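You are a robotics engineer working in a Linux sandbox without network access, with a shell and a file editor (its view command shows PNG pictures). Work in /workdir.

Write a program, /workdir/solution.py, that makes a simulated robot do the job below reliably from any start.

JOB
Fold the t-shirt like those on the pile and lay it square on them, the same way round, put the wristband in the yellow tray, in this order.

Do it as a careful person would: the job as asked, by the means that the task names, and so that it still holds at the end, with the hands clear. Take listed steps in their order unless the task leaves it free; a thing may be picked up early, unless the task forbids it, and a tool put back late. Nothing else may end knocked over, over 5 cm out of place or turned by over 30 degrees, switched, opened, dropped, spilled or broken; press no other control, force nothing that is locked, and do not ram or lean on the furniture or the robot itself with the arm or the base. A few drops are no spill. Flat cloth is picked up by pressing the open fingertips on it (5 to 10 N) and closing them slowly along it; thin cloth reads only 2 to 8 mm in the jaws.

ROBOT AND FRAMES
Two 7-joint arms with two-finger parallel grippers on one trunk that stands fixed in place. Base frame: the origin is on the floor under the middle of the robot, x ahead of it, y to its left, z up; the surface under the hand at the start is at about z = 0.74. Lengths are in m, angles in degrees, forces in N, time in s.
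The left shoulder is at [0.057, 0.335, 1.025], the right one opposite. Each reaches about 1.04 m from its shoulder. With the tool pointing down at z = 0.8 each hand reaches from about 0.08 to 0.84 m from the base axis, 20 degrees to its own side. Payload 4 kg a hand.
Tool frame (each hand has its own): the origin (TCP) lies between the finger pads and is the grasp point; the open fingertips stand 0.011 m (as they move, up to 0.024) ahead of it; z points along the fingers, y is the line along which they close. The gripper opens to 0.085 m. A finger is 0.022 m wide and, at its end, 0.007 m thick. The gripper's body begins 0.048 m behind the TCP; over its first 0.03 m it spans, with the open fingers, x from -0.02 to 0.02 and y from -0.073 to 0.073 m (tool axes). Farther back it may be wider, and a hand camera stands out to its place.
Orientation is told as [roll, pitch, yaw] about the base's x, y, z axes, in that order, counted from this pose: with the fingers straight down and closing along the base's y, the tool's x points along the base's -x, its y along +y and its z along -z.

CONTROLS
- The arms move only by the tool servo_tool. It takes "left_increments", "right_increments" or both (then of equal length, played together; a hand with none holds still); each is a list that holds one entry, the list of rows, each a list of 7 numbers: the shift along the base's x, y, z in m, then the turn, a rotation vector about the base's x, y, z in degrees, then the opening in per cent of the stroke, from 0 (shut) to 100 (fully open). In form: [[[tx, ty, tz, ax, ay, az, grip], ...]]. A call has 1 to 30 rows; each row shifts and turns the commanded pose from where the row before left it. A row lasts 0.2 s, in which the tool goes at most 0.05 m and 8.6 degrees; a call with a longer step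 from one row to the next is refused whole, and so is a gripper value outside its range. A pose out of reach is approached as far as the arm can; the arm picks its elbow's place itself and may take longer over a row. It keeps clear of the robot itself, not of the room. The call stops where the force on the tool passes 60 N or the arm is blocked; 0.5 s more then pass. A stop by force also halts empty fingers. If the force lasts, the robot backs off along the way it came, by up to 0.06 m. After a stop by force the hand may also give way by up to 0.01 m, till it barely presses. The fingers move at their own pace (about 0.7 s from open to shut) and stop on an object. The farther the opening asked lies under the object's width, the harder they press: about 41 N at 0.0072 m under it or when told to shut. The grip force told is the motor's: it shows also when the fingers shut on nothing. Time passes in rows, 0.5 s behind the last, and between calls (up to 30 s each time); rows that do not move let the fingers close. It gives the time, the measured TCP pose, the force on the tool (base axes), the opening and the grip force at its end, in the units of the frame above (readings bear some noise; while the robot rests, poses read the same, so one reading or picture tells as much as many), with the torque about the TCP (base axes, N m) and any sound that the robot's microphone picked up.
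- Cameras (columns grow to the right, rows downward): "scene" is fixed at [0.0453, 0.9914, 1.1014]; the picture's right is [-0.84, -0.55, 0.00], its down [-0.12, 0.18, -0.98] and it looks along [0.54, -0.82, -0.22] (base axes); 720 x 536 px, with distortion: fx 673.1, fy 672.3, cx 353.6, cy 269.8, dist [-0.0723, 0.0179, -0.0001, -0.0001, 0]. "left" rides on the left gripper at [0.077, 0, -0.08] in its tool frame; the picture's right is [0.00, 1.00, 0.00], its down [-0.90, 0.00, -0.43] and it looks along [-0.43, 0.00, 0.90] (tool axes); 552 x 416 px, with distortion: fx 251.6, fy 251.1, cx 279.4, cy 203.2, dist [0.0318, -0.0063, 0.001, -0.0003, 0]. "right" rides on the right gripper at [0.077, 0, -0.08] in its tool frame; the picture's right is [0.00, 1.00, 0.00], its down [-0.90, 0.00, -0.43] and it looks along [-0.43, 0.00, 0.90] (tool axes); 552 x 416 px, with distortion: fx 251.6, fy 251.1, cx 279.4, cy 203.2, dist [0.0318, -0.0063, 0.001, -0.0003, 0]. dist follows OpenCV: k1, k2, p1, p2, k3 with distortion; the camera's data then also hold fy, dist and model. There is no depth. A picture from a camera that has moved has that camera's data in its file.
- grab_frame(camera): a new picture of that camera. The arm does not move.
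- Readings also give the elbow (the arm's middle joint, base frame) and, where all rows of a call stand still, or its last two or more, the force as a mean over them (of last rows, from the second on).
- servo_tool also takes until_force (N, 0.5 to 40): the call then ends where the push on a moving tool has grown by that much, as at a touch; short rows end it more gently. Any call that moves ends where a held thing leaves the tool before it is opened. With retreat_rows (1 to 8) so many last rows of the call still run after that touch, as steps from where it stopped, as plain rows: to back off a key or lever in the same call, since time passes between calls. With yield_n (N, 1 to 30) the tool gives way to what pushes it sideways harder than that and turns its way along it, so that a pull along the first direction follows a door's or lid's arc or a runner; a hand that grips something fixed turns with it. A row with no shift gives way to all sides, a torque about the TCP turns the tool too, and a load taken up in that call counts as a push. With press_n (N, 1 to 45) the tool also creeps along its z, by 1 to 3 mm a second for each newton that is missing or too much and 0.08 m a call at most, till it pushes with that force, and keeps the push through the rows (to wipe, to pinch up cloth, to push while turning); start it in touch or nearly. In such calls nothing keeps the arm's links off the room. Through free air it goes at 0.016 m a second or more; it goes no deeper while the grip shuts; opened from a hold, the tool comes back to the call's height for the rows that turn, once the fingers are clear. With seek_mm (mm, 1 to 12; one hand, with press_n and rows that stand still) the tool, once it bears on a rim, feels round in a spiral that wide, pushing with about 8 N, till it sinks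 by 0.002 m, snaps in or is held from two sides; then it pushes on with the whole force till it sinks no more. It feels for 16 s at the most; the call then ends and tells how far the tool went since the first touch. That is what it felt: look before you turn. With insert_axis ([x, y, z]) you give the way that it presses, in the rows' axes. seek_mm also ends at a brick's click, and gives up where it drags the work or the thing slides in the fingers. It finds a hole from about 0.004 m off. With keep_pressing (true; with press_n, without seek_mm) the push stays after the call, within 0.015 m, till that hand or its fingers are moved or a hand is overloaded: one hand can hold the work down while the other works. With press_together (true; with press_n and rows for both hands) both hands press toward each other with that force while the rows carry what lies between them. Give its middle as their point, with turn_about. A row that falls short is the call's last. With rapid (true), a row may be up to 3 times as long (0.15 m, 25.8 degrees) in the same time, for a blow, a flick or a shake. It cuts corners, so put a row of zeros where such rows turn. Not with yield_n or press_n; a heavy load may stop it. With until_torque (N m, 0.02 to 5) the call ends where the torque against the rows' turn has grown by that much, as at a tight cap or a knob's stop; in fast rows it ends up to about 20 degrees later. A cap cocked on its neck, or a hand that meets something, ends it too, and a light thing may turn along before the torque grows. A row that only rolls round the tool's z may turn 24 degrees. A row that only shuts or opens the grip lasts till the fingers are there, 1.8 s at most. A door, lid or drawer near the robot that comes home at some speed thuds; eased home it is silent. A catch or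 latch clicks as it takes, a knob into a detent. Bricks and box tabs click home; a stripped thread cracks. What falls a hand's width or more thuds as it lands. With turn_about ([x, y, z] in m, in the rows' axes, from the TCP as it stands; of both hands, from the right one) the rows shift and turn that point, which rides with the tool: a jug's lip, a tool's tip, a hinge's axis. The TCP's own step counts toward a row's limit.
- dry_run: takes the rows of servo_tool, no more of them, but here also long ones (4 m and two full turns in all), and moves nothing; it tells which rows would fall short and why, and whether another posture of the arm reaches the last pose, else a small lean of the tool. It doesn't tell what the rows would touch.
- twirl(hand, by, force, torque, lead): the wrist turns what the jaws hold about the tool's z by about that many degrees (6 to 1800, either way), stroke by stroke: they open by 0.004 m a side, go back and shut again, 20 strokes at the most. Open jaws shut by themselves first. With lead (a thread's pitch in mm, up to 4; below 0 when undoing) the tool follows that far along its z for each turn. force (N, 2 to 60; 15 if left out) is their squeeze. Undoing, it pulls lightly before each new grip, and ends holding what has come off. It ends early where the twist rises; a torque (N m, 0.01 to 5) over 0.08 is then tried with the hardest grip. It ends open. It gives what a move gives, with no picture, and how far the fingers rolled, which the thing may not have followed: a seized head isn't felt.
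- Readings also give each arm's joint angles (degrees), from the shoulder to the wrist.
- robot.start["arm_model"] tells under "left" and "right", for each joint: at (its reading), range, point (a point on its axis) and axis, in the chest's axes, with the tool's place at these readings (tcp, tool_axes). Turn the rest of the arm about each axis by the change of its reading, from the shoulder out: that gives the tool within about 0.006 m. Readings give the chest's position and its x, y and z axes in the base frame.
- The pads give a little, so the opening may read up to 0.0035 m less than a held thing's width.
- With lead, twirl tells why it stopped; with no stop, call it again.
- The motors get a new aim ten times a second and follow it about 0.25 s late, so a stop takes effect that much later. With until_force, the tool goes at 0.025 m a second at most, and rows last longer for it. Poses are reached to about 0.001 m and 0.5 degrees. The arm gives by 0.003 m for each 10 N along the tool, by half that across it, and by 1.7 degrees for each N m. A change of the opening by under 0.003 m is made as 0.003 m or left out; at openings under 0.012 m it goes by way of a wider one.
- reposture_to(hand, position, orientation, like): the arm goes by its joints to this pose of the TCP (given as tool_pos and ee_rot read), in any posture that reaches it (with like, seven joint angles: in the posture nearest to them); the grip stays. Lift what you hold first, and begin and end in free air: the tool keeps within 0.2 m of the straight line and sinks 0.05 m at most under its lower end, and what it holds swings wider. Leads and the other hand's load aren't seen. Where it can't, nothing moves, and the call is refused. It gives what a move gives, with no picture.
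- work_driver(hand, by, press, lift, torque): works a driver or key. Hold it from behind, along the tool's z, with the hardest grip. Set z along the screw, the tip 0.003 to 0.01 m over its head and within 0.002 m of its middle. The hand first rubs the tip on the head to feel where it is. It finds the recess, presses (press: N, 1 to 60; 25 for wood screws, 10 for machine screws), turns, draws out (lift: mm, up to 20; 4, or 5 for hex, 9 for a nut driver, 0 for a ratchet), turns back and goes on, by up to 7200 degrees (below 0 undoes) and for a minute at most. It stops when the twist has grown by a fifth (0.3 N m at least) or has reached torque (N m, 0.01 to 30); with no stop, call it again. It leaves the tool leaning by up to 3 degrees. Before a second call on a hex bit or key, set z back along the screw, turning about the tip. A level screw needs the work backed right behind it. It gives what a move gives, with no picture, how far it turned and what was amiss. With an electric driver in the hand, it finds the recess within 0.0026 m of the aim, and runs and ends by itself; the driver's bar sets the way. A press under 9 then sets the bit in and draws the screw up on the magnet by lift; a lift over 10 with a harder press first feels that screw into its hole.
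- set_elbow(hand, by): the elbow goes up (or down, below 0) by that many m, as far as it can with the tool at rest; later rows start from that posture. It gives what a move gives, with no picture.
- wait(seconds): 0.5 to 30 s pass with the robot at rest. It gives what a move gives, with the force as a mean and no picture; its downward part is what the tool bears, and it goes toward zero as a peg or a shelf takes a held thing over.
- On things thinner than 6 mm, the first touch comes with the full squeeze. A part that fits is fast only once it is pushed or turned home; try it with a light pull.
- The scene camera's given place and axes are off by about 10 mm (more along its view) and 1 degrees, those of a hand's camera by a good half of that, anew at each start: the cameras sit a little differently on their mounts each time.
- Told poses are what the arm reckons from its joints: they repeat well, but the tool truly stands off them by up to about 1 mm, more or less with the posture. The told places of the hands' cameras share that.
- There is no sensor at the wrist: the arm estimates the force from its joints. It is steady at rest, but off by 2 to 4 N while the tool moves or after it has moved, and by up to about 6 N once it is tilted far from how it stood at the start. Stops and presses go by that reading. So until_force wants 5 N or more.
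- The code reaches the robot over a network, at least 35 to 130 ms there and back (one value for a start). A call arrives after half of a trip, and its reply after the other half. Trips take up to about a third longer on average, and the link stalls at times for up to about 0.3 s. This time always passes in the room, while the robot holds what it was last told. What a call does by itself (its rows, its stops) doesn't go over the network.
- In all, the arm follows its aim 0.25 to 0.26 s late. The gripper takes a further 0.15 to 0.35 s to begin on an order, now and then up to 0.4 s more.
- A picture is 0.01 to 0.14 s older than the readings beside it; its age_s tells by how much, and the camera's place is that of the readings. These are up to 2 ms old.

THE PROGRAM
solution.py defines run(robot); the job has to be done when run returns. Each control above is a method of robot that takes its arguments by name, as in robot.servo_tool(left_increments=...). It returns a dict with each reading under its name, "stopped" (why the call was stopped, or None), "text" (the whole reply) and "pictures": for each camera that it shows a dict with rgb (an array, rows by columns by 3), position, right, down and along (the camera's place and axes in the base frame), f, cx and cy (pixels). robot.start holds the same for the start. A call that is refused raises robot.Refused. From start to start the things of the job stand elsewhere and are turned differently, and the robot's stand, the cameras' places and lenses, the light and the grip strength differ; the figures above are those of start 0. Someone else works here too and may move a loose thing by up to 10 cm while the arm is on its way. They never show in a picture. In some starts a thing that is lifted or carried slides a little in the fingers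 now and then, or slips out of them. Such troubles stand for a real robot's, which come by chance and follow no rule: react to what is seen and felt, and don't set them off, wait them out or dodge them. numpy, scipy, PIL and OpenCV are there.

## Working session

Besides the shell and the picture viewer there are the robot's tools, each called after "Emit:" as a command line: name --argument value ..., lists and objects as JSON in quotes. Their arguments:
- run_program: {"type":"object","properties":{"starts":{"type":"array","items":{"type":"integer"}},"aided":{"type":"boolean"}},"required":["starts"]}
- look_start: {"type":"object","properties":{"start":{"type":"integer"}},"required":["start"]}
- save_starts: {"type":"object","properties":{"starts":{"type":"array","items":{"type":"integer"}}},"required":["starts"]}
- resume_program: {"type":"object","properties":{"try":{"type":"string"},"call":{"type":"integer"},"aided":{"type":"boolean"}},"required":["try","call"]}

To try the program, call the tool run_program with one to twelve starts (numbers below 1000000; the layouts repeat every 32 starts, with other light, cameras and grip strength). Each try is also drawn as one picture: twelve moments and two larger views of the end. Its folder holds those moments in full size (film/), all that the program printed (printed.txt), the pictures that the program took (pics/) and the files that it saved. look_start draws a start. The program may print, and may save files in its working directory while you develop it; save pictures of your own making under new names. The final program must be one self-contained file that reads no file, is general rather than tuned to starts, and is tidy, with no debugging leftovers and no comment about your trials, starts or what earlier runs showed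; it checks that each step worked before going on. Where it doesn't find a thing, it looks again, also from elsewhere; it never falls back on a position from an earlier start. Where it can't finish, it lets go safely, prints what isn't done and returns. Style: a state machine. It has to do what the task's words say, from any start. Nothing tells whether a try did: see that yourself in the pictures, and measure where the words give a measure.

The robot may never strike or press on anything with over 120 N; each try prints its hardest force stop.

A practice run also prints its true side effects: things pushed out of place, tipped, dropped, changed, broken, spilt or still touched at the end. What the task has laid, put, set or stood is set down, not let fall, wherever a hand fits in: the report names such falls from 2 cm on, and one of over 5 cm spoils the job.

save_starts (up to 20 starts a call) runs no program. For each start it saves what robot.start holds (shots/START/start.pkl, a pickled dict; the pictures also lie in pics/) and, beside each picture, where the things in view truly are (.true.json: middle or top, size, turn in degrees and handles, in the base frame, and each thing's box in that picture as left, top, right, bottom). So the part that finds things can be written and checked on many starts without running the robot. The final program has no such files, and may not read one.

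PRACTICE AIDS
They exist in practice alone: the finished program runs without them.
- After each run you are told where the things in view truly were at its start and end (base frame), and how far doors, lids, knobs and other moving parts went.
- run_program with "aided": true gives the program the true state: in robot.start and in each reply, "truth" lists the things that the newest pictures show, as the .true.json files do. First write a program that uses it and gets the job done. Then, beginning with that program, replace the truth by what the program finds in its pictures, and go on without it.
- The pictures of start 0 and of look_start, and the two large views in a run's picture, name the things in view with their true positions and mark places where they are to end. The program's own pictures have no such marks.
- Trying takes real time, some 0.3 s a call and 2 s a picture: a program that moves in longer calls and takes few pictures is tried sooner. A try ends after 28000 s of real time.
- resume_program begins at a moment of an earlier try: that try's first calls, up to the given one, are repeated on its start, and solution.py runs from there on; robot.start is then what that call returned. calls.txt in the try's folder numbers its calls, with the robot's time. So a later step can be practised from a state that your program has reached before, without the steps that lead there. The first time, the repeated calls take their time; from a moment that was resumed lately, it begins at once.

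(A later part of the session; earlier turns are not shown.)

View /workdir/view/starts0.png

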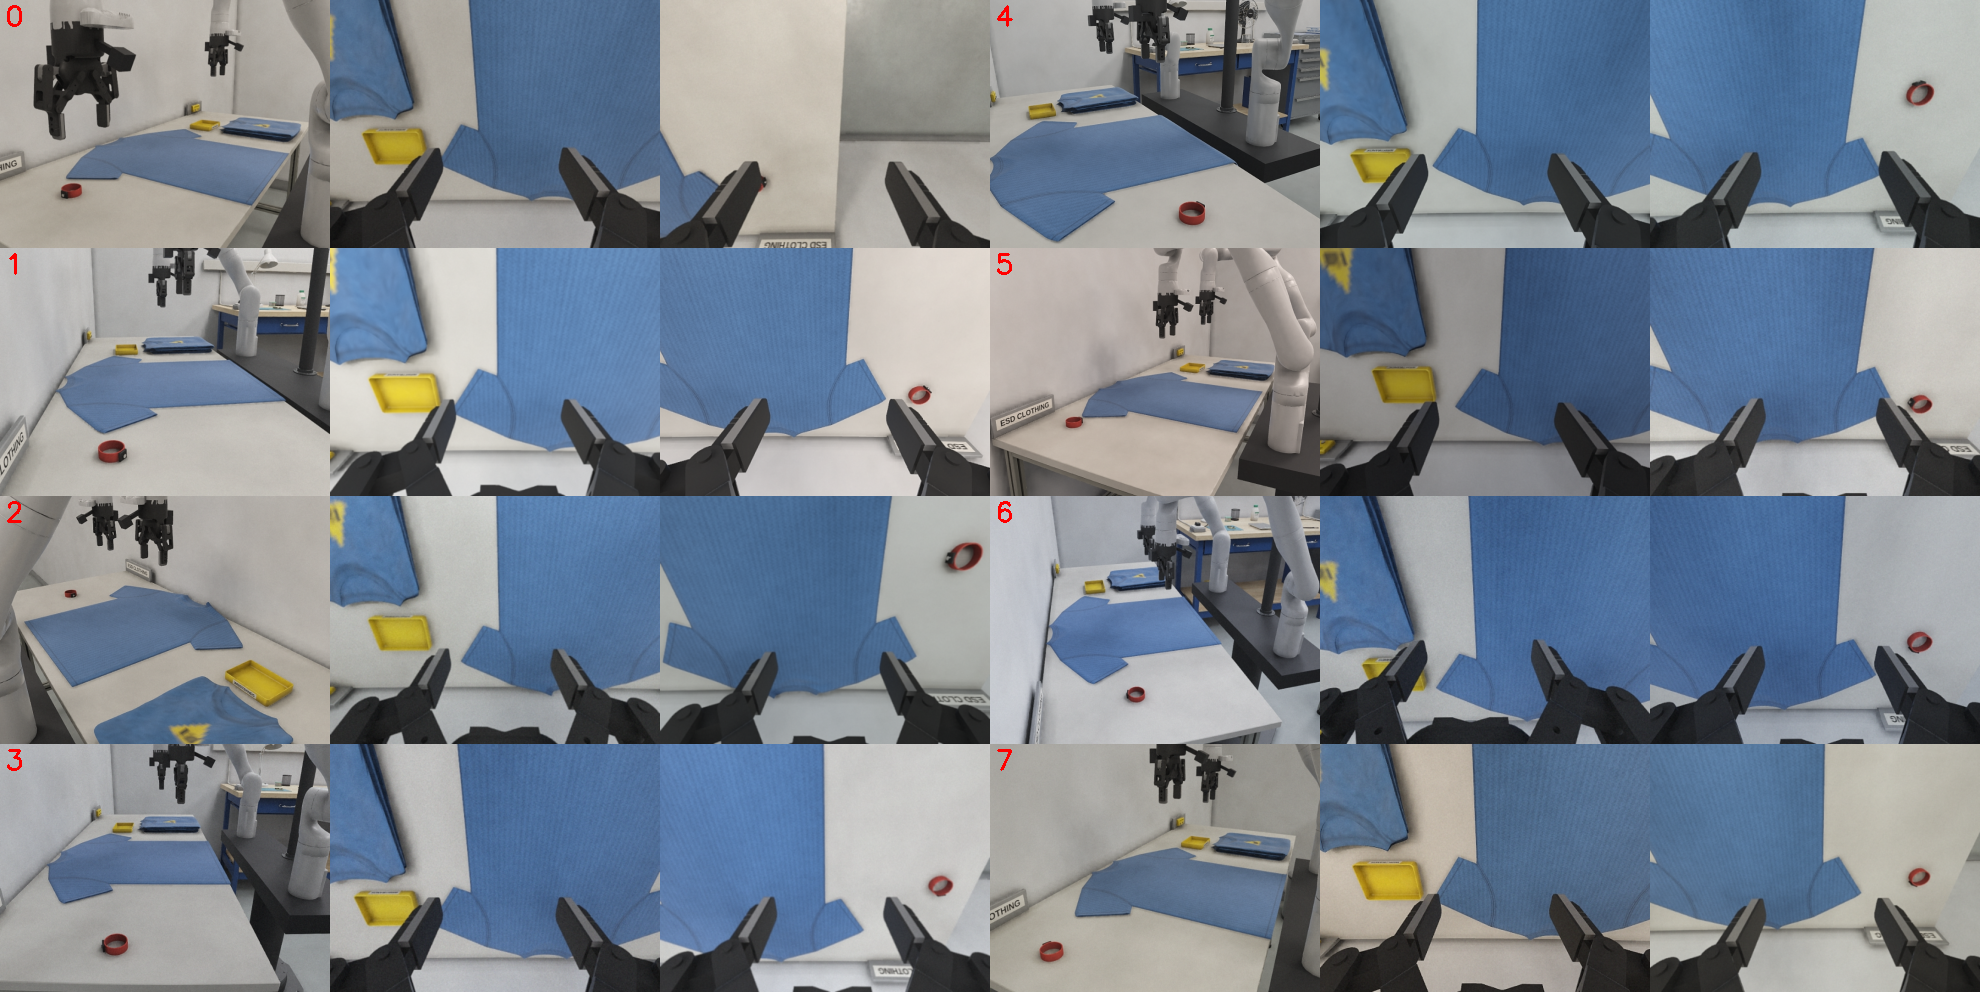

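View /workdir/view/starts1.png

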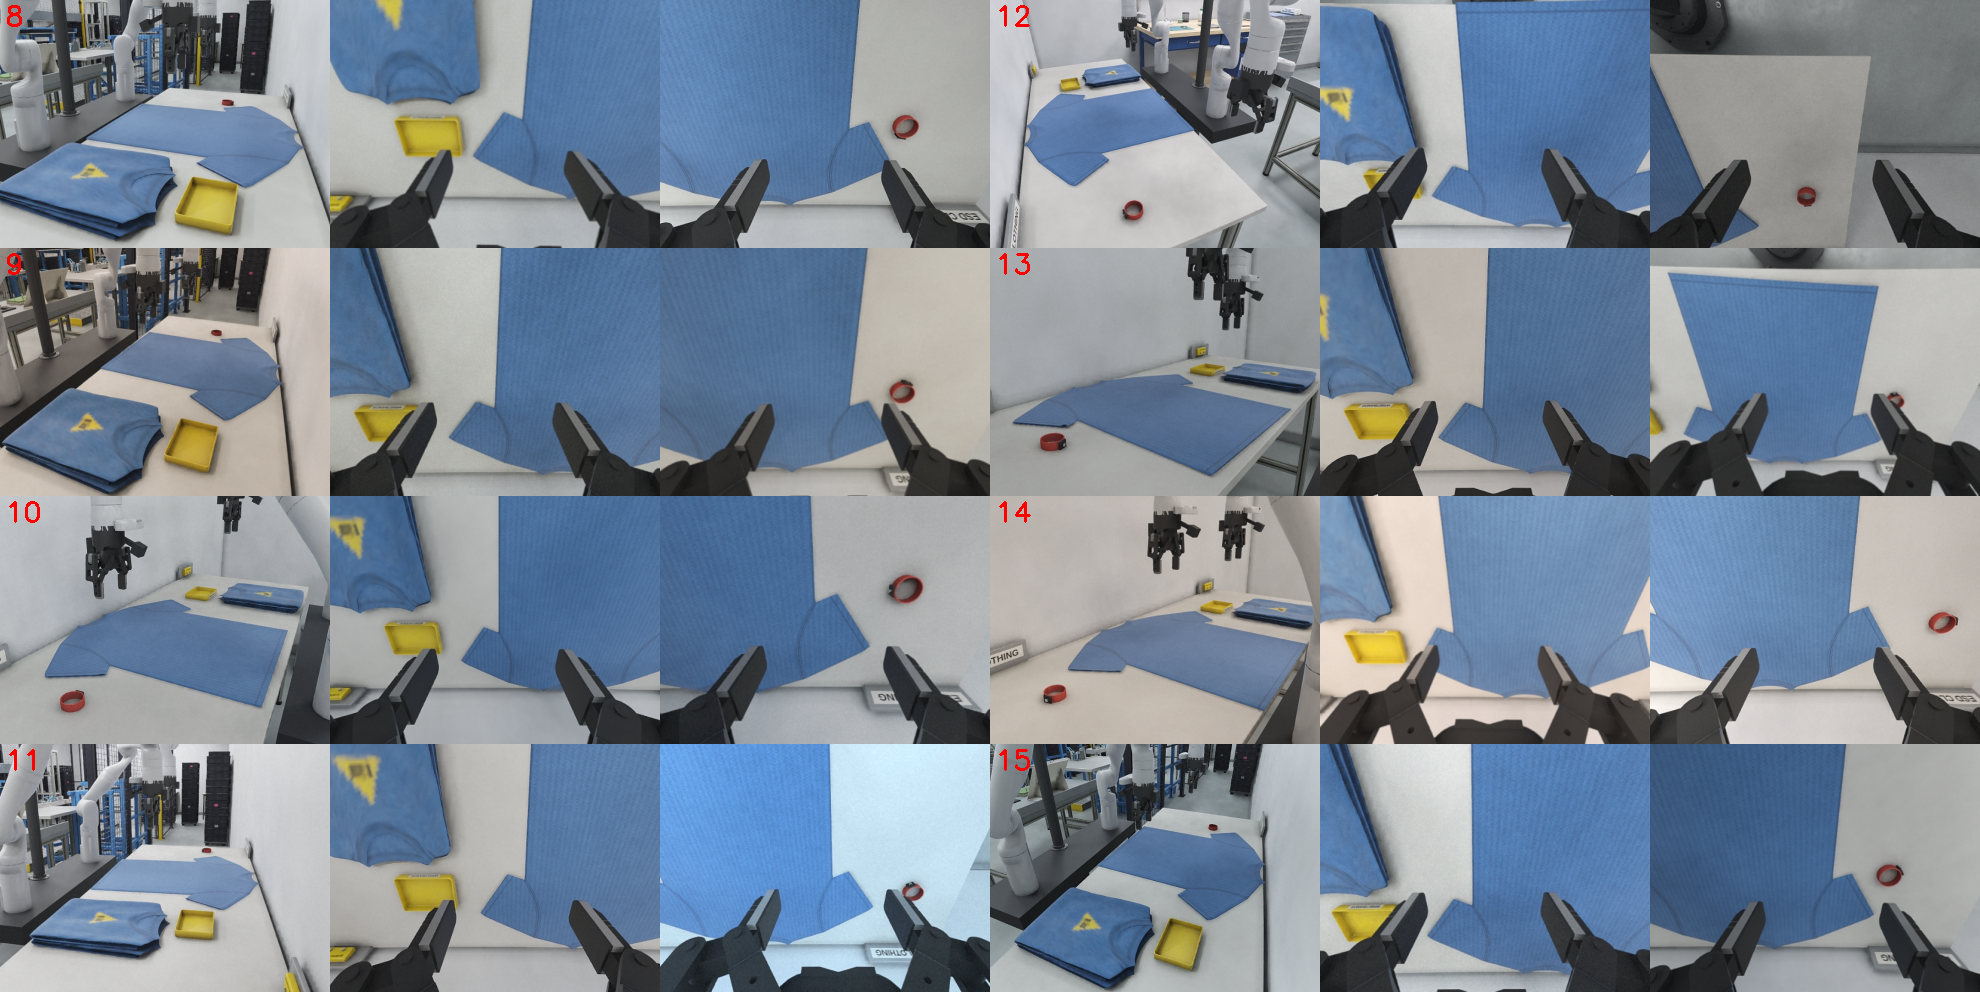

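```bash
mkdir -p /workdir/dev && cd /workdir && cat > dev/lib0.py <<'E'
import math, time, pickle
import numpy as np, cv2
from scipy.spatial.transform import Rotation as Rot, Slerp
DOWN = np.diag([-1.0, 1.0, -1.0])
def rpy(r=0,p=0,y=0):
    return Rot.from_euler('xyz',[r,p,y],degrees=True).as_matrix()@DOWN
class B:
    def __init__(s,robot):
        s.r=robot; s.last=robot.start; s.grip={h:min(100,s.last[h+'_opening']/0.085*100) for h in('left','right')}; s.log=[]
    def pos(s,h): return np.array(s.last[h+'_tool_pos'])
    def rot(s,h): return rpy(*s.last[h+'_ee_rot'])
    def note(s,tag,r):
        s.last={**s.last,**r}
        print(tag,'t=%.1f'%r.get('time_s',-1),'stop',r.get('stopped'))
        for h in('left','right'):
            if h+'_tool_pos' in r: print('   ',h,r[h+'_tool_pos'],r[h+'_ee_rot'],'F',r[h+'_force'],'open',r[h+'_opening'],r[h+'_finger_force'],r.get(h+'_joint angles'))
        s.log.append((tag,r))
    def rows(s,h,path,n=None,step=0.04,astep=8.0):
        p,R=s.pos(h),s.rot(h); out=[]
        for (q,Q,g,k) in path:
            q=p if q is None else np.array(q,float); Q=R if Q is None else Q
            g=s.grip[h] if g is None else g
            rv=Rot.from_matrix(Q@R.T).as_rotvec(degrees=True)
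            if k is None: k=max(1,math.ceil(np.linalg.norm(q-p)/step),math.ceil(np.linalg.norm(rv)/astep))
            g0=s.grip[h]
            for i in range(k): out.append([*((q-p)/k),*(rv/k),g0+(g-g0)*(i+1)/k])
            p,R=q,Q; s.grip[h]=g
        return [[float(v) for v in r] for r in out]
    def go(s,tag,left=None,right=None,**kw):
        R={}
        if left: R['left']=s.rows('left',left)
        if right: R['right']=s.rows('right',right)
        n=max(len(v) for v in R.values())
        for h,v in R.items(): v+= [[0,0,0,0,0,0,v[-1][6]]]*(n-len(v))
        for i in range(0,n,30):
            r=s.r.servo_tool(**{h+'_increments':[v[i:i+30]] for h,v in R.items()},**kw)
            s.note(tag,r)
            if r['stopped']: break
        return r
    def pic(s,*cams):
        for c in cams:
            r=s.r.grab_frame(camera=c); s.log.append(('pic '+c,r))
        return r
    def save(s):
        pickle.dump(s.log,open('log.pkl','wb'))
E
cat dev/lib0.py > solution.py; cat >> solution.py <<'E'
def run(robot):
    b=B(robot)
    t0=time.time()
    r=b.go('survey',left=[([0.45,0.30,1.15],rpy(0,15,0),None,None)],right=[([0.40,-0.50,1.05],rpy(0,20,0),None,None)])
    print(r['text']); print(r.keys(), list(r['pictures']))
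    print('wall',time.time()-t0)
    b.pic('left','right','scene')
    print('wall',time.time()-t0)
    r=b.go('above',left=[([0.45,0.45,0.95],rpy(0,0,-60),None,None)],right=[([0.45,-0.19,0.78],rpy(0,0,0),60,None)])
    r=b.go('touch',right=[([0.45,-0.19,0.74],None,None,8)],until_force=6)
    print(r['text'])
    r=b.go('press',right=[(None,None,None,3),(None,None,0,12),(None,None,0,2)],press_n=7)
    print(r['text'])
    print('wall',time.time()-t0)
    b.pic('right')
    r=b.go('lift',right=[(b.pos('right')+[0,0,0.05],None,None,4)])
    b.pic('left','right','scene')
    r=b.go('lift',right=[(b.pos('right')+[0,0.05,0.05],None,None,4)])
    b.pic('left','right','scene')
    r=b.go('over',right=[(b.pos('right')+[0,0.12,-0.07],None,None,6)])
    b.pic('left','right','scene')
    r=b.go('open',right=[(None,None,50,4),(b.pos('right')+[0,0,0.2],None,None,6)])
    b.pic('left','right','scene')
    print('wall',time.time()-t0)
    b.save()
E
```

```text
(no output)
```

Emit:
run_program --starts '[0]' --aided true

```text
start 0: the program ran to its end; ended at 26 s after 24 calls; force stops 0; side effects: none; picture: runs/004_start0/film.png
truly, at the start (base frame, m): blue antistatic t-shirt middle [0.6, 0.02, 0.742], its own corners (two of the hem, then the upper outer ends) [[0.233, -0.229, 0.742], [0.233, 0.269, 0.741], [0.783, 0.382, 0.742], [0.782, -0.342, 0.741]], the middle of its top edge [0.913, 0.02, 0.742], 100% lying open; wristband middle [0.669, 0.464, 0.75], turned -173.0 degrees; yellow tray top [0.695, -0.46, 0.744], turned -90.0 degrees; folded blue t-shirt middle [0.427, -0.516, 0.769], turned -89.0 degrees; yellow tray middle [0.695, -0.46, 0.752], turned -90.0 degrees
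truly, at the end (base frame, m): blue antistatic t-shirt middle [0.588, 0.031, 0.745], its own corners (two of the hem, then the upper outer ends) [[0.33, -0.175, 0.743], [0.238, 0.242, 0.754], [0.768, 0.371, 0.742], [0.682, -0.294, 0.741]], the middle of its top edge [0.902, 0.009, 0.742], 85% lying open; wristband middle [0.669, 0.464, 0.75], turned -173.0 degrees; yellow tray top [0.695, -0.46, 0.744], turned -90.0 degrees
0, 0.0, 1.0]]
stopped in row 5 (right hand): the force on the tool changed by as much as was asked; the commanded pose now lies on the row's line, as far along as the tool got
press t=17.9 stop None
    left [0.4503, 0.4492, 0.9497] [0.1, 0.0, -60.2] F [-0.9, -1.0, 1.8] open 0.0851 0.2 [-8.5, 19.2, 11.5, 102.3, -4.4, 58.9, -98.1]
    right [0.4511, -0.1895, 0.7667] [0.6, -0.3, -0.1] F [2.3, -0.1, 6.6] open 0.0048 7.8 [-8.5, 47.6, -42.0, 111.8, 49.5, 39.9, 115.4]
time_s: 17.9
left_tool_pos: [0.4503, 0.4492, 0.9497]
left_ee_rot: [0.1, 0.0, -60.2]
left_force: [-0.9, -1.0, 1.8]
left_mean force: [-0.94, -1.02, 1.9]
left_ft_torque: [0.19, -0.05, -0.05]
left_opening: 0.0851
left_finger_force: 0.2
left_joint angles: [-8.5, 19.2, 11.5, 102.3, -4.4, 58.9, -98.1]
left_elbow: [0.1971, 0.356, 1.4221]
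right_tool_pos: [0.4511, -0.1895, 0.7667]
right_ee_rot: [0.6, -0.3, -0.1]
right_force: [2.3, -0.1, 6.6]
right_mean force: [1.55, 0.39, 7.16]
right_ft_torque: [0.02, 0.17, 0.01]
right_opening: 0.0048
right_finger_force: 7.8
right_joint angles: [-8.5, 47.6, -42.0, 111.8, 49.5, 39.9, 115.4]
right_elbow: [0.3631, -0.382, 1.312]
right joints allow a turn about the tool's z of: [360.0, -80.0]
chest position: [-0.0001, -0.0002, 1.0247]
chest axes: [[1.0, 0.0, 0.0001], [0.0, 1.0, 0.0], [-0.0001, 0.0, 1.0]]
wall 187.98370051383972
lift t=19.3 stop None
    left [0.4503, 0.4491, 0.9497] [0.1, 0.0, -60.2] F [-0.9, -1.0, 1.7] open 0.0851 0.1 [-8.5, 19.2, 11.5, 102.3, -4.4, 58.9, -98.1]
    right [0.45, -0.1903, 0.8131] [0.4, 0.0, -0.1] F [1.7, -0.3, -1.9] open 0.0044 6.3 [-11.8, 43.3, -47.5, 109.8, 43.5, 46.7, 120.3]
lift t=20.8 stop None
    left [0.4503, 0.4491, 0.9497] [0.1, 0.0, -60.2] F [-0.9, -0.9, 1.7] open 0.0851 0.2 [-8.5, 19.2, 11.5, 102.3, -4.4, 58.9, -98.1]
    right [0.4499, -0.14, 0.8632] [0.3, 0.0, -0.1] F [2.6, 0.6, -1.1] open 0.0044 5.5 [-7.1, 40.4, -51.4, 103.2, 37.8, 55.1, 119.7]
over t=22.7 stop None
    left [0.4503, 0.4492, 0.9498] [0.1, 0.0, -60.2] F [-0.7, -0.8, 1.3] open 0.0851 0.1 [-8.5, 19.2, 11.5, 102.3, -4.4, 58.9, -98.1]
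    right [0.4498, -0.0205, 0.7923] [0.2, 0.1, -0.1] F [1.7, 1.7, -0.5] open 0.0044 5.2 [12.7, 51.8, -43.8, 93.7, 42.9, 52.6, 107.1]
open t=26.2 stop None
    left [0.4503, 0.4492, 0.9497] [0.1, 0.0, -60.2] F [-0.6, -0.7, 1.5] open 0.0851 0.1 [-8.5, 19.2, 11.5, 102.3, -4.4, 58.9, -98.1]
    right [0.4495, -0.021, 0.9933] [0.4, 0.0, -0.1] F [1.8, 1.5, -0.8] open 0.0425 0.0 [8.7, 37.6, -53.7, 78.4, 29.9, 78.3, 117.7]
wall 326.2628779411316
```

View /workdir/runs/004_start0/film.png

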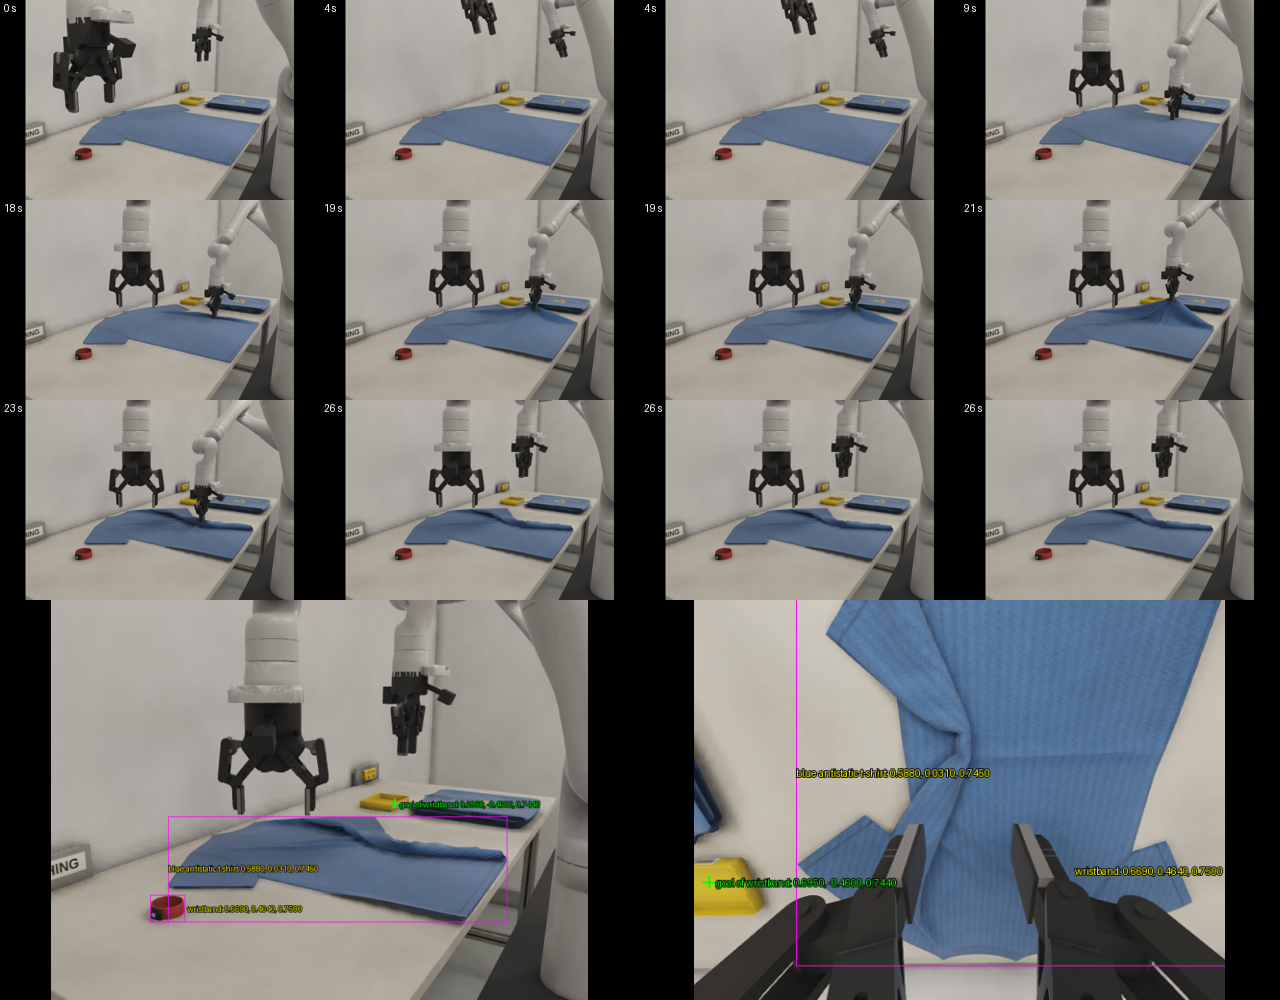

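```bash
cd /workdir/runs/004_start0; ls -la . pics film | grep -v json; cat calls.txt; head -c 6000 printed.txt
```

```text
.:
total 14024
drwxr-xr-x 4 agent agent     4096 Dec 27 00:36 .
drwxr-xr-x 4 agent agent     4096 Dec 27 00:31 ..
-rw-r--r-- 1 agent agent      489 Jan  1  1970 calls.txt
drwxr-xr-x 2 agent agent     4096 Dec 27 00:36 film
-rw-r--r-- 1 agent agent   909425 Jan  1  1970 film.png
-rw-r--r-- 1 agent agent 13413437 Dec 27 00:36 log.pkl
drwxr-xr-x 2 agent agent     4096 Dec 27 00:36 pics
-rw-r--r-- 1 agent agent     5604 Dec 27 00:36 printed.txt
-rw-r--r-- 1 agent agent     3299 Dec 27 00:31 solution.py

film:
total 2148
drwxr-xr-x 2 agent agent   4096 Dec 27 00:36 .
drwxr-xr-x 4 agent agent   4096 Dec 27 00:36 ..
-rw-r--r-- 1 agent agent 190745 Jan  1  1970 00_0s.png
-rw-r--r-- 1 agent agent 175855 Jan  1  1970 01_4s.png
-rw-r--r-- 1 agent agent 175855 Jan  1  1970 02_4s.png
-rw-r--r-- 1 agent agent 170544 Jan  1  1970 03_9s.png
-rw-r--r-- 1 agent agent 170266 Jan  1  1970 04_18s.png
-rw-r--r-- 1 agent agent 184323 Jan  1  1970 05_19s.png
-rw-r--r-- 1 agent agent 184323 Jan  1  1970 06_19s.png
-rw-r--r-- 1 agent agent 183639 Jan  1  1970 07_21s.png
-rw-r--r-- 1 agent agent 185824 Jan  1  1970 08_23s.png
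-rw-r--r-- 1 agent agent 183447 Jan  1  1970 09_26s.png
-rw-r--r-- 1 agent agent 183447 Jan  1  1970 10_26s.png
-rw-r--r-- 1 agent agent 183447 Jan  1  1970 11_26s.png

pics:
total 6780
drwxr-xr-x 2 agent agent   4096 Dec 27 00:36 .
drwxr-xr-x 4 agent agent   4096 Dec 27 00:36 ..
-rw-r--r-- 1 agent agent 284573 Jan  1  1970 000_left.png
-rw-r--r-- 1 agent agent 310354 Jan  1  1970 000_right.png
-rw-r--r-- 1 agent agent 491426 Jan  1  1970 000_scene.png
-rw-r--r-- 1 agent agent 299525 Jan  1  1970 002_left.png
-rw-r--r-- 1 agent agent 305403 Jan  1  1970 003_right.png
-rw-r--r-- 1 agent agent 485015 Jan  1  1970 004_scene.png
-rw-r--r-- 1 agent agent 294208 Jan  1  1970 010_right.png
-rw-r--r-- 1 agent agent 292814 Jan  1  1970 012_left.png
-rw-r--r-- 1 agent agent 295811 Jan  1  1970 013_right.png
-rw-r--r-- 1 agent agent 490719 Jan  1  1970 014_scene.png
-rw-r--r-- 1 agent agent 292428 Jan  1  1970 016_left.png
-rw-r--r-- 1 agent agent 300253 Jan  1  1970 017_right.png
-rw-r--r-- 1 agent agent 489704 Jan  1  1970 018_scene.png
-rw-r--r-- 1 agent agent 293505 Jan  1  1970 020_left.png
-rw-r--r-- 1 agent agent 299683 Jan  1  1970 021_right.png
-rw-r--r-- 1 agent agent 491606 Jan  1  1970 022_scene.png
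-rw-r--r-- 1 agent agent 293382 Jan  1  1970 024_left.png
-rw-r--r-- 1 agent agent 317402 Jan  1  1970 025_right.png
-rw-r--r-- 1 agent agent 489845 Jan  1  1970 026_scene.png
1 3.4 s servo_tool
2 3.5 s grab_frame
3 3.5 s grab_frame
4 3.6 s grab_frame
5 7.1 s servo_tool
6 8.7 s servo_tool
7 17.9 s servo_tool
8 17.9 s grab_frame
9 19.3 s servo_tool
10 19.3 s grab_frame
11 19.4 s grab_frame
12 19.4 s grab_frame
13 20.8 s servo_tool
14 20.8 s grab_frame
15 20.9 s grab_frame
16 20.9 s grab_frame
17 22.7 s servo_tool
18 22.8 s grab_frame
19 22.8 s grab_frame
20 22.9 s grab_frame
21 26.2 s servo_tool
22 26.3 s grab_frame
23 26.3 s grab_frame
24 26.4 s grab_frame
survey t=3.4 stop None
    left [0.4506, 0.3005, 1.1489] [-0.1, 15.1, 0.1] F [-0.7, -0.3, -0.5] open 0.0851 0.1 [18.4, 22.9, 25.9, 62.3, -8.7, 111.9, -175.3]
    right [0.4007, -0.4994, 1.0497] [-0.2, 20.0, 0.1] F [2.4, -1.1, 0.4] open 0.0851 0.0 [-53.8, 35.6, -60.3, 77.4, 29.1, 104.0, 175.4]
time_s: 3.4
left_tool_pos: [0.4506, 0.3005, 1.1489]
left_ee_rot: [-0.1, 15.1, 0.1]
left_force: [-0.7, -0.3, -0.5]
left_ft_torque: [0.06, 0.0, -0.08]
left_opening: 0.0851
left_finger_force: 0.1
left_joint angles: [18.4, 22.9, 25.9, 62.3, -8.7, 111.9, -175.3]
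left_elbow: [0.2189, 0.283, 1.4111]
right_tool_pos: [0.4007, -0.4994, 1.0497]
right_ee_rot: [-0.2, 20.0, 0.1]
right_force: [2.4, -1.1, 0.4]
right_ft_torque: [0.31, 0.19, 0.06]
right_opening: 0.0851
right_finger_force: 0.0
right_joint angles: [-53.8, 35.6, -60.3, 77.4, 29.1, 104.0, 175.4]
right_elbow: [0.1951, -0.5289, 1.3701]
left joints allow a turn about the tool's z of: [360.0, 0.0]
right joints allow a turn about the tool's z of: [360.0, -20.0]
chest position: [0.0, -0.0002, 1.0247]
chest axes: [[1.0, 0.0, 0.0], [0.0, 1.0, 0.0], [0.0, 0.0, 1.0]]
dict_keys(['stopped', 'text', 'time_s', 'left_tool_pos', 'left_ee_rot', 'left_force', 'left_ft_torque', 'left_opening', 'left_finger_force', 'left_joint angles', 'left_elbow', 'right_tool_pos', 'right_ee_rot', 'right_force', 'right_ft_torque', 'right_opening', 'right_finger_force', 'right_joint angles', 'right_elbow', "left joints allow a turn about the tool's z of", "right joints allow a turn about the tool's z of", 'chest position', 'chest axes', 'truth', 'pictures']) []
wall 4.5180089473724365
wall 9.016260385513306
above t=7.1 stop None
    left [0.4503, 0.4491, 0.9497] [0.1, 0.0, -60.3] F [-0.7, -1.4, 2.0] open 0.0851 0.1 [-8.5, 19.2, 11.5, 102.3, -4.4, 58.9, -98.1]
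    right [0.4496, -0.1901, 0.7809] [0.2, 0.0, -0.3] F [-0.3, 1.8, -0.2] open 0.0511 0.1 [-9.4, 46.3, -43.7, 111.2, 47.4, 42.4, 116.9]
touch t=8.7 stop stopped in row 5 (right hand): the force on the tool changed by as much as was asked; the commanded pose now lies on the row's line, as far along as the tool got
    left [0.4503, 0.4492, 0.9498] [0.1, 0.0, -60.2] F [-1.0, -1.0, 1.9] open 0.0851 0.1 [-8.5, 19.2, 11.5, 102.3, -4.4, 58.9, -98.1]
    right [0.4507, -0.1907, 0.7636] [0.2, 0.1, -0.2] F [0.5, 0.4, 1.9] open 0.0511 0.1 [-8.2, 48.1, -41.7, 111.4, 49.5, 40.3, 115.4]
time_s: 8.7
left_tool_pos: [0.4503, 0.4492, 0.9498]
left_ee_rot: [0.1, 0.0, -60.2]
left_force: [-1.0, -1.0, 1.9]
left_ft_torque: [0.18, -0.07, -0.06]
left_opening: 0.0851
left_finger_force: 0.1
left_joint angles: [-8.5, 19.2, 11.5, 102.3, -4.4, 58.9, -98.1]
left_elbow: [0.1971, 0.356, 1.4221]
right_tool_pos: [0.4507, -0.1907, 0.7636]
right_ee_rot: [0.2, 0.1, -0.2]
right_force: [0.5, 0.4, 1.9]
right_ft_torque: [-0.07, 0.16, 0.1]
right_opening: 0.0511
right_finger_force: 0.1
right_joint angles: [-8.2, 48.1, -41.7, 111.4, 49.5, 40.3, 115.4]
right_elbow: [0.3662, -0.3811, 1.3091]
right joints allow a turn about the tool's z of: [360.0, -80.0]
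chest position: [0.0, -0.0002, 1.0247]
chest axes: [[1.0, 0.0, 0.0], [0.0, 1.0, 0.0], [0.0, 0.0, 1.0]]
stopped in row 5 (right hand): the force on the tool changed by as much as was asked; the commanded pose now lies on the row's line, as far along as the tool got
press t=17.9 stop None
    left [0.4503, 0.4492, 0.9497] [0.1, 0.0, -60.2] F [-0.9, -1.0, 1.8] open 0.0851 0.2 [-8.5, 19.2, 11.5, 102.3, -4.4, 58.9, -98.1]
    right [0.4511, -0.1895, 0.7667] [0.6, -0.3, -0.1] F [2.3, -0.1, 6.6] open 0.0048 7.8 [-8.5, 47.6, -42.0, 111.8, 49.5, 39.9, 115.4]
time_s: 17.9
left_tool_pos: [0.4503, 0.4492, 0.9497]
left_ee_rot: [0.1, 0.0, -60.2]
left_force: [-0.9, -1.0, 1.8]
left_mean force: [-0.94, -1.02, 1.9]
left_ft_torque: [0.19, -0.05, -0.05]
left_opening: 0.0851
left_finger_force: 0.2
left_joint angles: [-8.5, 19.2, 11.5, 102.3, -4.4, 58.9, -98.1]
left_elbow: [0.1971, 0.356, 1.4221]
right_tool_pos: [0.4511, -0.1895, 0.7667]
right_ee_rot: [0.6, -0.3, -0.1]
right_force: [2.3, -0.1, 6.6]
right_mean force: [1.55, 0.39, 7.16]
right_ft_torque: [0.02, 0.17, 0.01]
right_opening: 0.0048
right_finger_force: 7.8
right_joint angles: [-8.5, 47.6, -42.0, 111.8, 49.5, 39.9, 115.4]
right_elbow: [0.3631, -0.382, 1.312]
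right joints allow a turn about the tool's z of: [360.0, -80.0]
chest position: [-0.0001, -0.0002, 1.0247]
chest axes: [[1.0, 0.0, 0.0001], [0.0, 1.0, 0.0], [-0.0001, 0.0, 1.0]]
wall 187.98370051383972
lift t=19.3 stop None
    left [0.4503, 0.4491, 0.9497] [0.1, 0.0, -60.2] F [-0.9, -1.0, 1.7] open 0.0851 0.1 [-8.5, 19.2, 11.5, 102.3, -4.4, 58.9, -98.1]
    right [0.45, -0.1903, 0.8131] [0.4, 0.0, -0.1] F [1.7, -0.3, -1.9] open 0.0044 6.3 [-11.8, 43.3, -47.5, 109.8, 43.5, 46.7, 120.3]
lift t=20.8 stop None
    left [0.4503, 0.4491, 0.9497] [0.1, 0.0, -60.2] F [-0.9, -0.9, 1.7] open 0.0851 0.2 [-8.5, 19.2, 11.5, 102.3, -4.4, 58.9, -98.1]
    right [0.4499, -0.14, 0.8632] [0.3, 0.0, -0.1] F [2.6, 0.6, -1.1] open 0.0044 5.5 [-7.1, 40.4, -51.4, 103.2, 37.8, 55.1, 119.7]
over t=22.7 stop None
    left [0.4503, 0.4492, 0.9498] [0.1, 0.0, -60.2] F [-0.7, -0.8, 1.3] open 0.0851 0.1 [-8.5, 19.2, 11.5, 102.3, -4.4, 58.9, -98.1]
    right [0.4498, -0.0205, 0.7923] [0.2, 0.1, -0.1] F [1.7, 1.7, -0.5] open 0.0044 5.2 [12.7, 51.8, -43.8, 93.7, 42.9, 52.6, 107.1]
open t=26.2 stop None
    left [0.4503, 0.4492, 0.9497] [0.1, 0.0, -60.2] F [-0.6, -0.7, 1.5] open 0.0851 0.1 [-8.5, 19.2, 11.5, 102.3, -4.4, 58.9, -98.1]
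    right [0.4495, -0.021, 0.9933] [0.4, 0.0, -0.1] F [1.8, 1.5, -0.8] open 0.0425 0.0 [8.7, 37.6, -53.7, 78.4, 29.9, 78.3, 117.7]
wall 326.2628779411316
```

```bash
cd /workdir; cat > dev/mont.py <<'E'
import sys,cv2,numpy as np,glob
def mont(files,out,cols=3,w=552):
    ims=[]
    for f in files:
        im=cv2.imread(f); h=int(w*416/552)
        im=cv2.resize(im,(w,h),interpolation=cv2.INTER_AREA)
        cv2.putText(im,f.split('/')[-1][:-4],(4,16),0,0.55,(0,0,255),2)
        ims.append(im)
    while len(ims)%cols: ims.append(np.zeros_like(ims[0]))
    cv2.imwrite(out,np.vstack([np.hstack(ims[i:i+cols]) for i in range(0,len(ims),cols)]))
if __name__=='__main__':
    mont(sys.argv[4:],sys.argv[1],int(sys.argv[2]),int(sys.argv[3]))
E
cd runs/004_start0/pics; python3 /workdir/dev/mont.py /workdir/view/m.png 3 552 002_left.png 003_right.png 010_right.png 013_right.png 017_right.png 018_scene.png 021_right.png 022_scene.png 025_right.png
```

```text
(no output)
```

View /workdir/view/m.png

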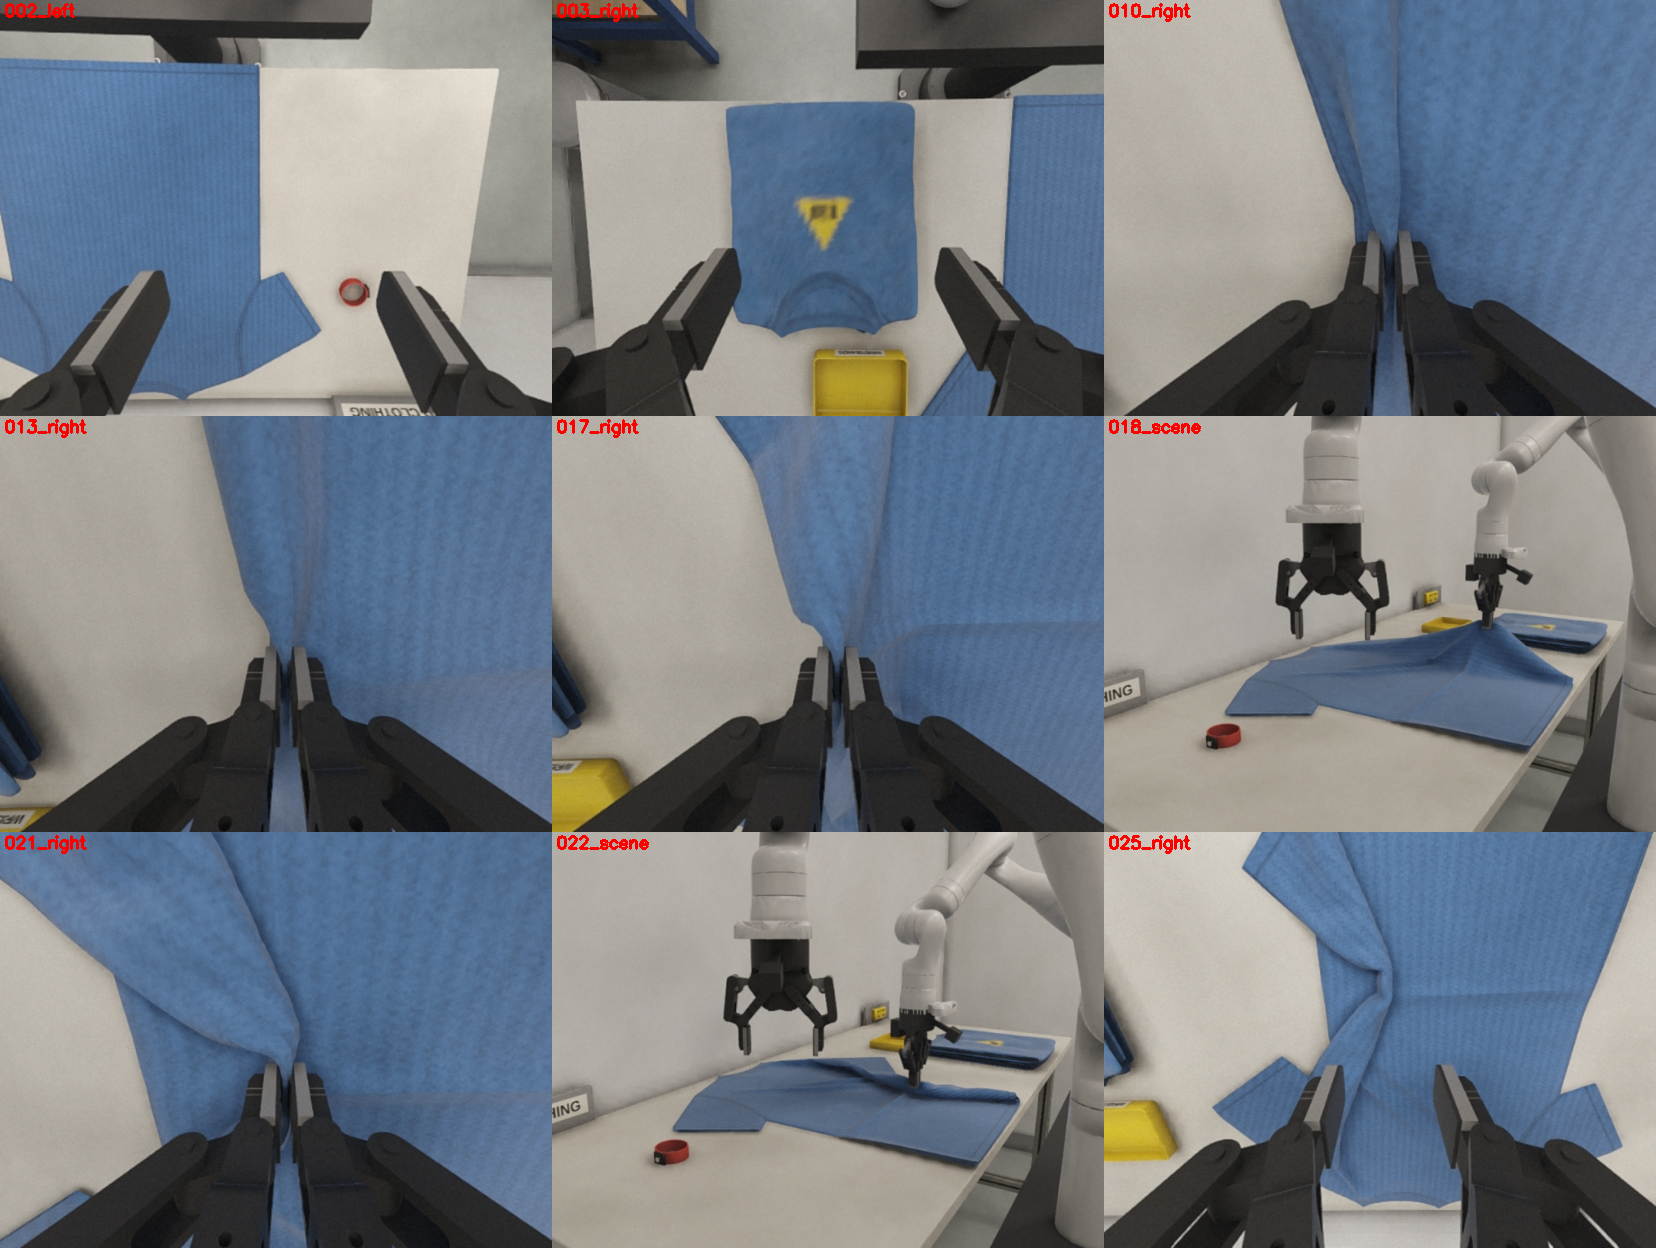

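```bash
which gcc cc g++ clang tcc rustc go as ld make; cd /workdir; python3 - <<'E'
import pickle,numpy as np,json
for s in range(32):
    d=pickle.load(open(f'shots/{s}/start.pkl','rb'))
    o=[]
    for h in ('left','right'):
        p=d['pictures'][h]; t=np.array(d[h+'_tool_pos'])
        o.append(f"{np.round(p['position']-t,3)} tilt {np.degrees(np.arctan2(p['along'][0],-p['along'][2])):.0f} f {p['f']:.0f} {p['rgb'].shape[:2]}")
    print(s,*o, d['pictures']['scene']['f'],d['pictures']['scene']['rgb'].shape[:2], d['left_joint angles'][6],d['right_joint angles'][6])
E
```

```text
0 [-0.077 -0.     0.079] tilt 26 f 252 (416, 552) [-0.078  0.     0.079] tilt 26 f 252 (416, 552) 673.1 (536, 720) -128.1 143.1
1 [-0.077  0.     0.079] tilt 26 f 252 (416, 552) [-0.076 -0.     0.08 ] tilt 26 f 252 (416, 552) 638.3 (536, 720) 157.9 142.7
2 [-0.077 -0.     0.079] tilt 26 f 252 (416, 552) [-0.077 -0.001  0.08 ] tilt 26 f 252 (416, 552) 673.1 (536, 720) 140.0 139.9
3 [-0.077  0.     0.079] tilt 26 f 252 (416, 552) [-0.076 -0.     0.08 ] tilt 25 f 252 (416, 552) 581.7 (536, 720) 144.2 143.9
4 [-0.077 -0.     0.079] tilt 25 f 252 (416, 552) [-0.077  0.     0.08 ] tilt 25 f 252 (416, 552) 644.0 (536, 720) 137.5 140.0
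5 [-0.077 -0.     0.079] tilt 25 f 252 (416, 552) [-0.078  0.     0.08 ] tilt 26 f 252 (416, 552) 673.1 (536, 720) 148.6 143.9
6 [-0.077 -0.     0.079] tilt 26 f 252 (416, 552) [-0.077 -0.     0.079] tilt 26 f 252 (416, 552) 673.1 (536, 720) 149.7 147.9
7 [-0.077  0.     0.079] tilt 26 f 252 (416, 552) [-0.077 -0.001  0.08 ] tilt 26 f 252 (416, 552) 673.1 (536, 720) 164.0 142.1
8 [-0.077  0.     0.079] tilt 25 f 252 (416, 552) [-0.076  0.001  0.08 ] tilt 26 f 252 (416, 552) 590.0 (536, 720) 150.6 149.4
9 [-0.077 -0.     0.079] tilt 25 f 252 (416, 552) [-0.078 -0.     0.08 ] tilt 26 f 252 (416, 552) 535.0 (536, 720) -144.5 136.6
10 [-0.077 -0.     0.079] tilt 25 f 252 (416, 552) [-0.077  0.001  0.079] tilt 26 f 252 (416, 552) 673.1 (536, 720) -145.6 142.8
11 [-0.077 -0.     0.079] tilt 26 f 252 (416, 552) [-0.078  0.     0.08 ] tilt 26 f 252 (416, 552) 673.1 (536, 720) 149.1 144.3
12 [-0.077 -0.     0.079] tilt 25 f 252 (416, 552) [-0.078 -0.001  0.08 ] tilt 26 f 252 (416, 552) 497.1 (536, 720) -108.4 134.0
13 [-0.077  0.     0.08 ] tilt 25 f 252 (416, 552) [-0.077 -0.     0.08 ] tilt 25 f 252 (416, 552) 673.1 (536, 720) 150.8 141.1
14 [-0.077  0.     0.079] tilt 26 f 252 (416, 552) [-0.075  0.001  0.077] tilt 25 f 252 (416, 552) 663.8 (536, 720) 148.0 139.6
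15 [-0.077  0.     0.079] tilt 26 f 252 (416, 552) [-0.077 -0.001  0.08 ] tilt 26 f 252 (416, 552) 505.6 (536, 720) -156.3 136.4
16 [-0.077  0.     0.079] tilt 26 f 252 (416, 552) [-0.077 -0.     0.08 ] tilt 26 f 252 (416, 552) 673.1 (536, 720) 130.5 141.0
17 [-0.077 -0.     0.079] tilt 25 f 252 (416, 552) [-0.077  0.     0.08 ] tilt 25 f 252 (416, 552) 673.1 (536, 720) 155.8 139.3
18 [-0.077 -0.     0.079] tilt 25 f 252 (416, 552) [-0.078  0.     0.08 ] tilt 26 f 252 (416, 552) 604.9 (536, 720) 151.8 143.6
19 [-0.077 -0.     0.079] tilt 26 f 252 (416, 552) [-0.077  0.     0.08 ] tilt 25 f 252 (416, 552) 602.6 (536, 720) 145.2 143.9
20 [-0.077  0.     0.079] tilt 26 f 252 (416, 552) [-0.077 -0.001  0.08 ] tilt 25 f 252 (416, 552) 673.1 (536, 720) 143.9 140.7
21 [-0.077  0.     0.079] tilt 26 f 252 (416, 552) [-0.076 -0.     0.079] tilt 26 f 252 (416, 552) 538.3 (536, 720) 141.2 143.1
22 [-0.077  0.     0.079] tilt 25 f 252 (416, 552) [-0.077 -0.001  0.079] tilt 25 f 252 (416, 552) 571.9 (536, 720) 157.6 139.2
23 [-0.077  0.     0.079] tilt 25 f 252 (416, 552) [-0.077 -0.001  0.08 ] tilt 26 f 252 (416, 552) 673.1 (536, 720) 159.7 141.3
24 [-0.077 -0.     0.079] tilt 26 f 252 (416, 552) [-0.076  0.     0.08 ] tilt 26 f 252 (416, 552) 673.1 (536, 720) 146.3 141.2
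25 [-0.077 -0.     0.079] tilt 25 f 252 (416, 552) [-0.077 -0.001  0.08 ] tilt 25 f 252 (416, 552) 665.7 (536, 720) -139.3 134.8
26 [-0.077  0.     0.079] tilt 26 f 252 (416, 552) [-0.077  0.001  0.08 ] tilt 26 f 252 (416, 552) 673.1 (536, 720) 147.5 142.2
27 [-0.077  0.     0.079] tilt 26 f 252 (416, 552) [-0.077 -0.001  0.08 ] tilt 26 f 252 (416, 552) 673.1 (536, 720) 149.7 143.7
28 [-0.077 -0.     0.079] tilt 25 f 252 (416, 552) [-0.077 -0.001  0.079] tilt 26 f 252 (416, 552) 599.3 (536, 720) 152.9 143.5
29 [-0.077  0.     0.079] tilt 25 f 252 (416, 552) [-0.076 -0.     0.08 ] tilt 25 f 252 (416, 552) 580.9 (536, 720) 151.9 141.2
30 [-0.077 -0.     0.079] tilt 25 f 252 (416, 552) [-0.078 -0.001  0.079] tilt 26 f 252 (416, 552) 613.0 (536, 720) 144.2 140.7
31 [-0.077 -0.     0.079] tilt 26 f 252 (416, 552) [-0.076 -0.001  0.08 ] tilt 25 f 252 (416, 552) 673.1 (536, 720) 155.6 141.2which: no gcc in (/usr/local/sbin:/usr/local/bin:/usr/sbin:/usr/bin:/sbin:/bin)
which: no cc in (/usr/local/sbin:/usr/local/bin:/usr/sbin:/usr/bin:/sbin:/bin)
which: no g++ in (/usr/local/sbin:/usr/local/bin:/usr/sbin:/usr/bin:/sbin:/bin)
which: no clang in (/usr/local/sbin:/usr/local/bin:/usr/sbin:/usr/bin:/sbin:/bin)
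which: no tcc in (/usr/local/sbin:/usr/local/bin:/usr/sbin:/usr/bin:/sbin:/bin)
which: no rustc in (/usr/local/sbin:/usr/local/bin:/usr/sbin:/usr/bin:/sbin:/bin)
which: no go in (/usr/local/sbin:/usr/local/bin:/usr/sbin:/usr/bin:/sbin:/bin)
which: no as in (/usr/local/sbin:/usr/local/bin:/usr/sbin:/usr/bin:/sbin:/bin)
which: no ld in (/usr/local/sbin:/usr/local/bin:/usr/sbin:/usr/bin:/sbin:/bin)
which: no make in (/usr/local/sbin:/usr/local/bin:/usr/sbin:/usr/bin:/sbin:/bin)
```

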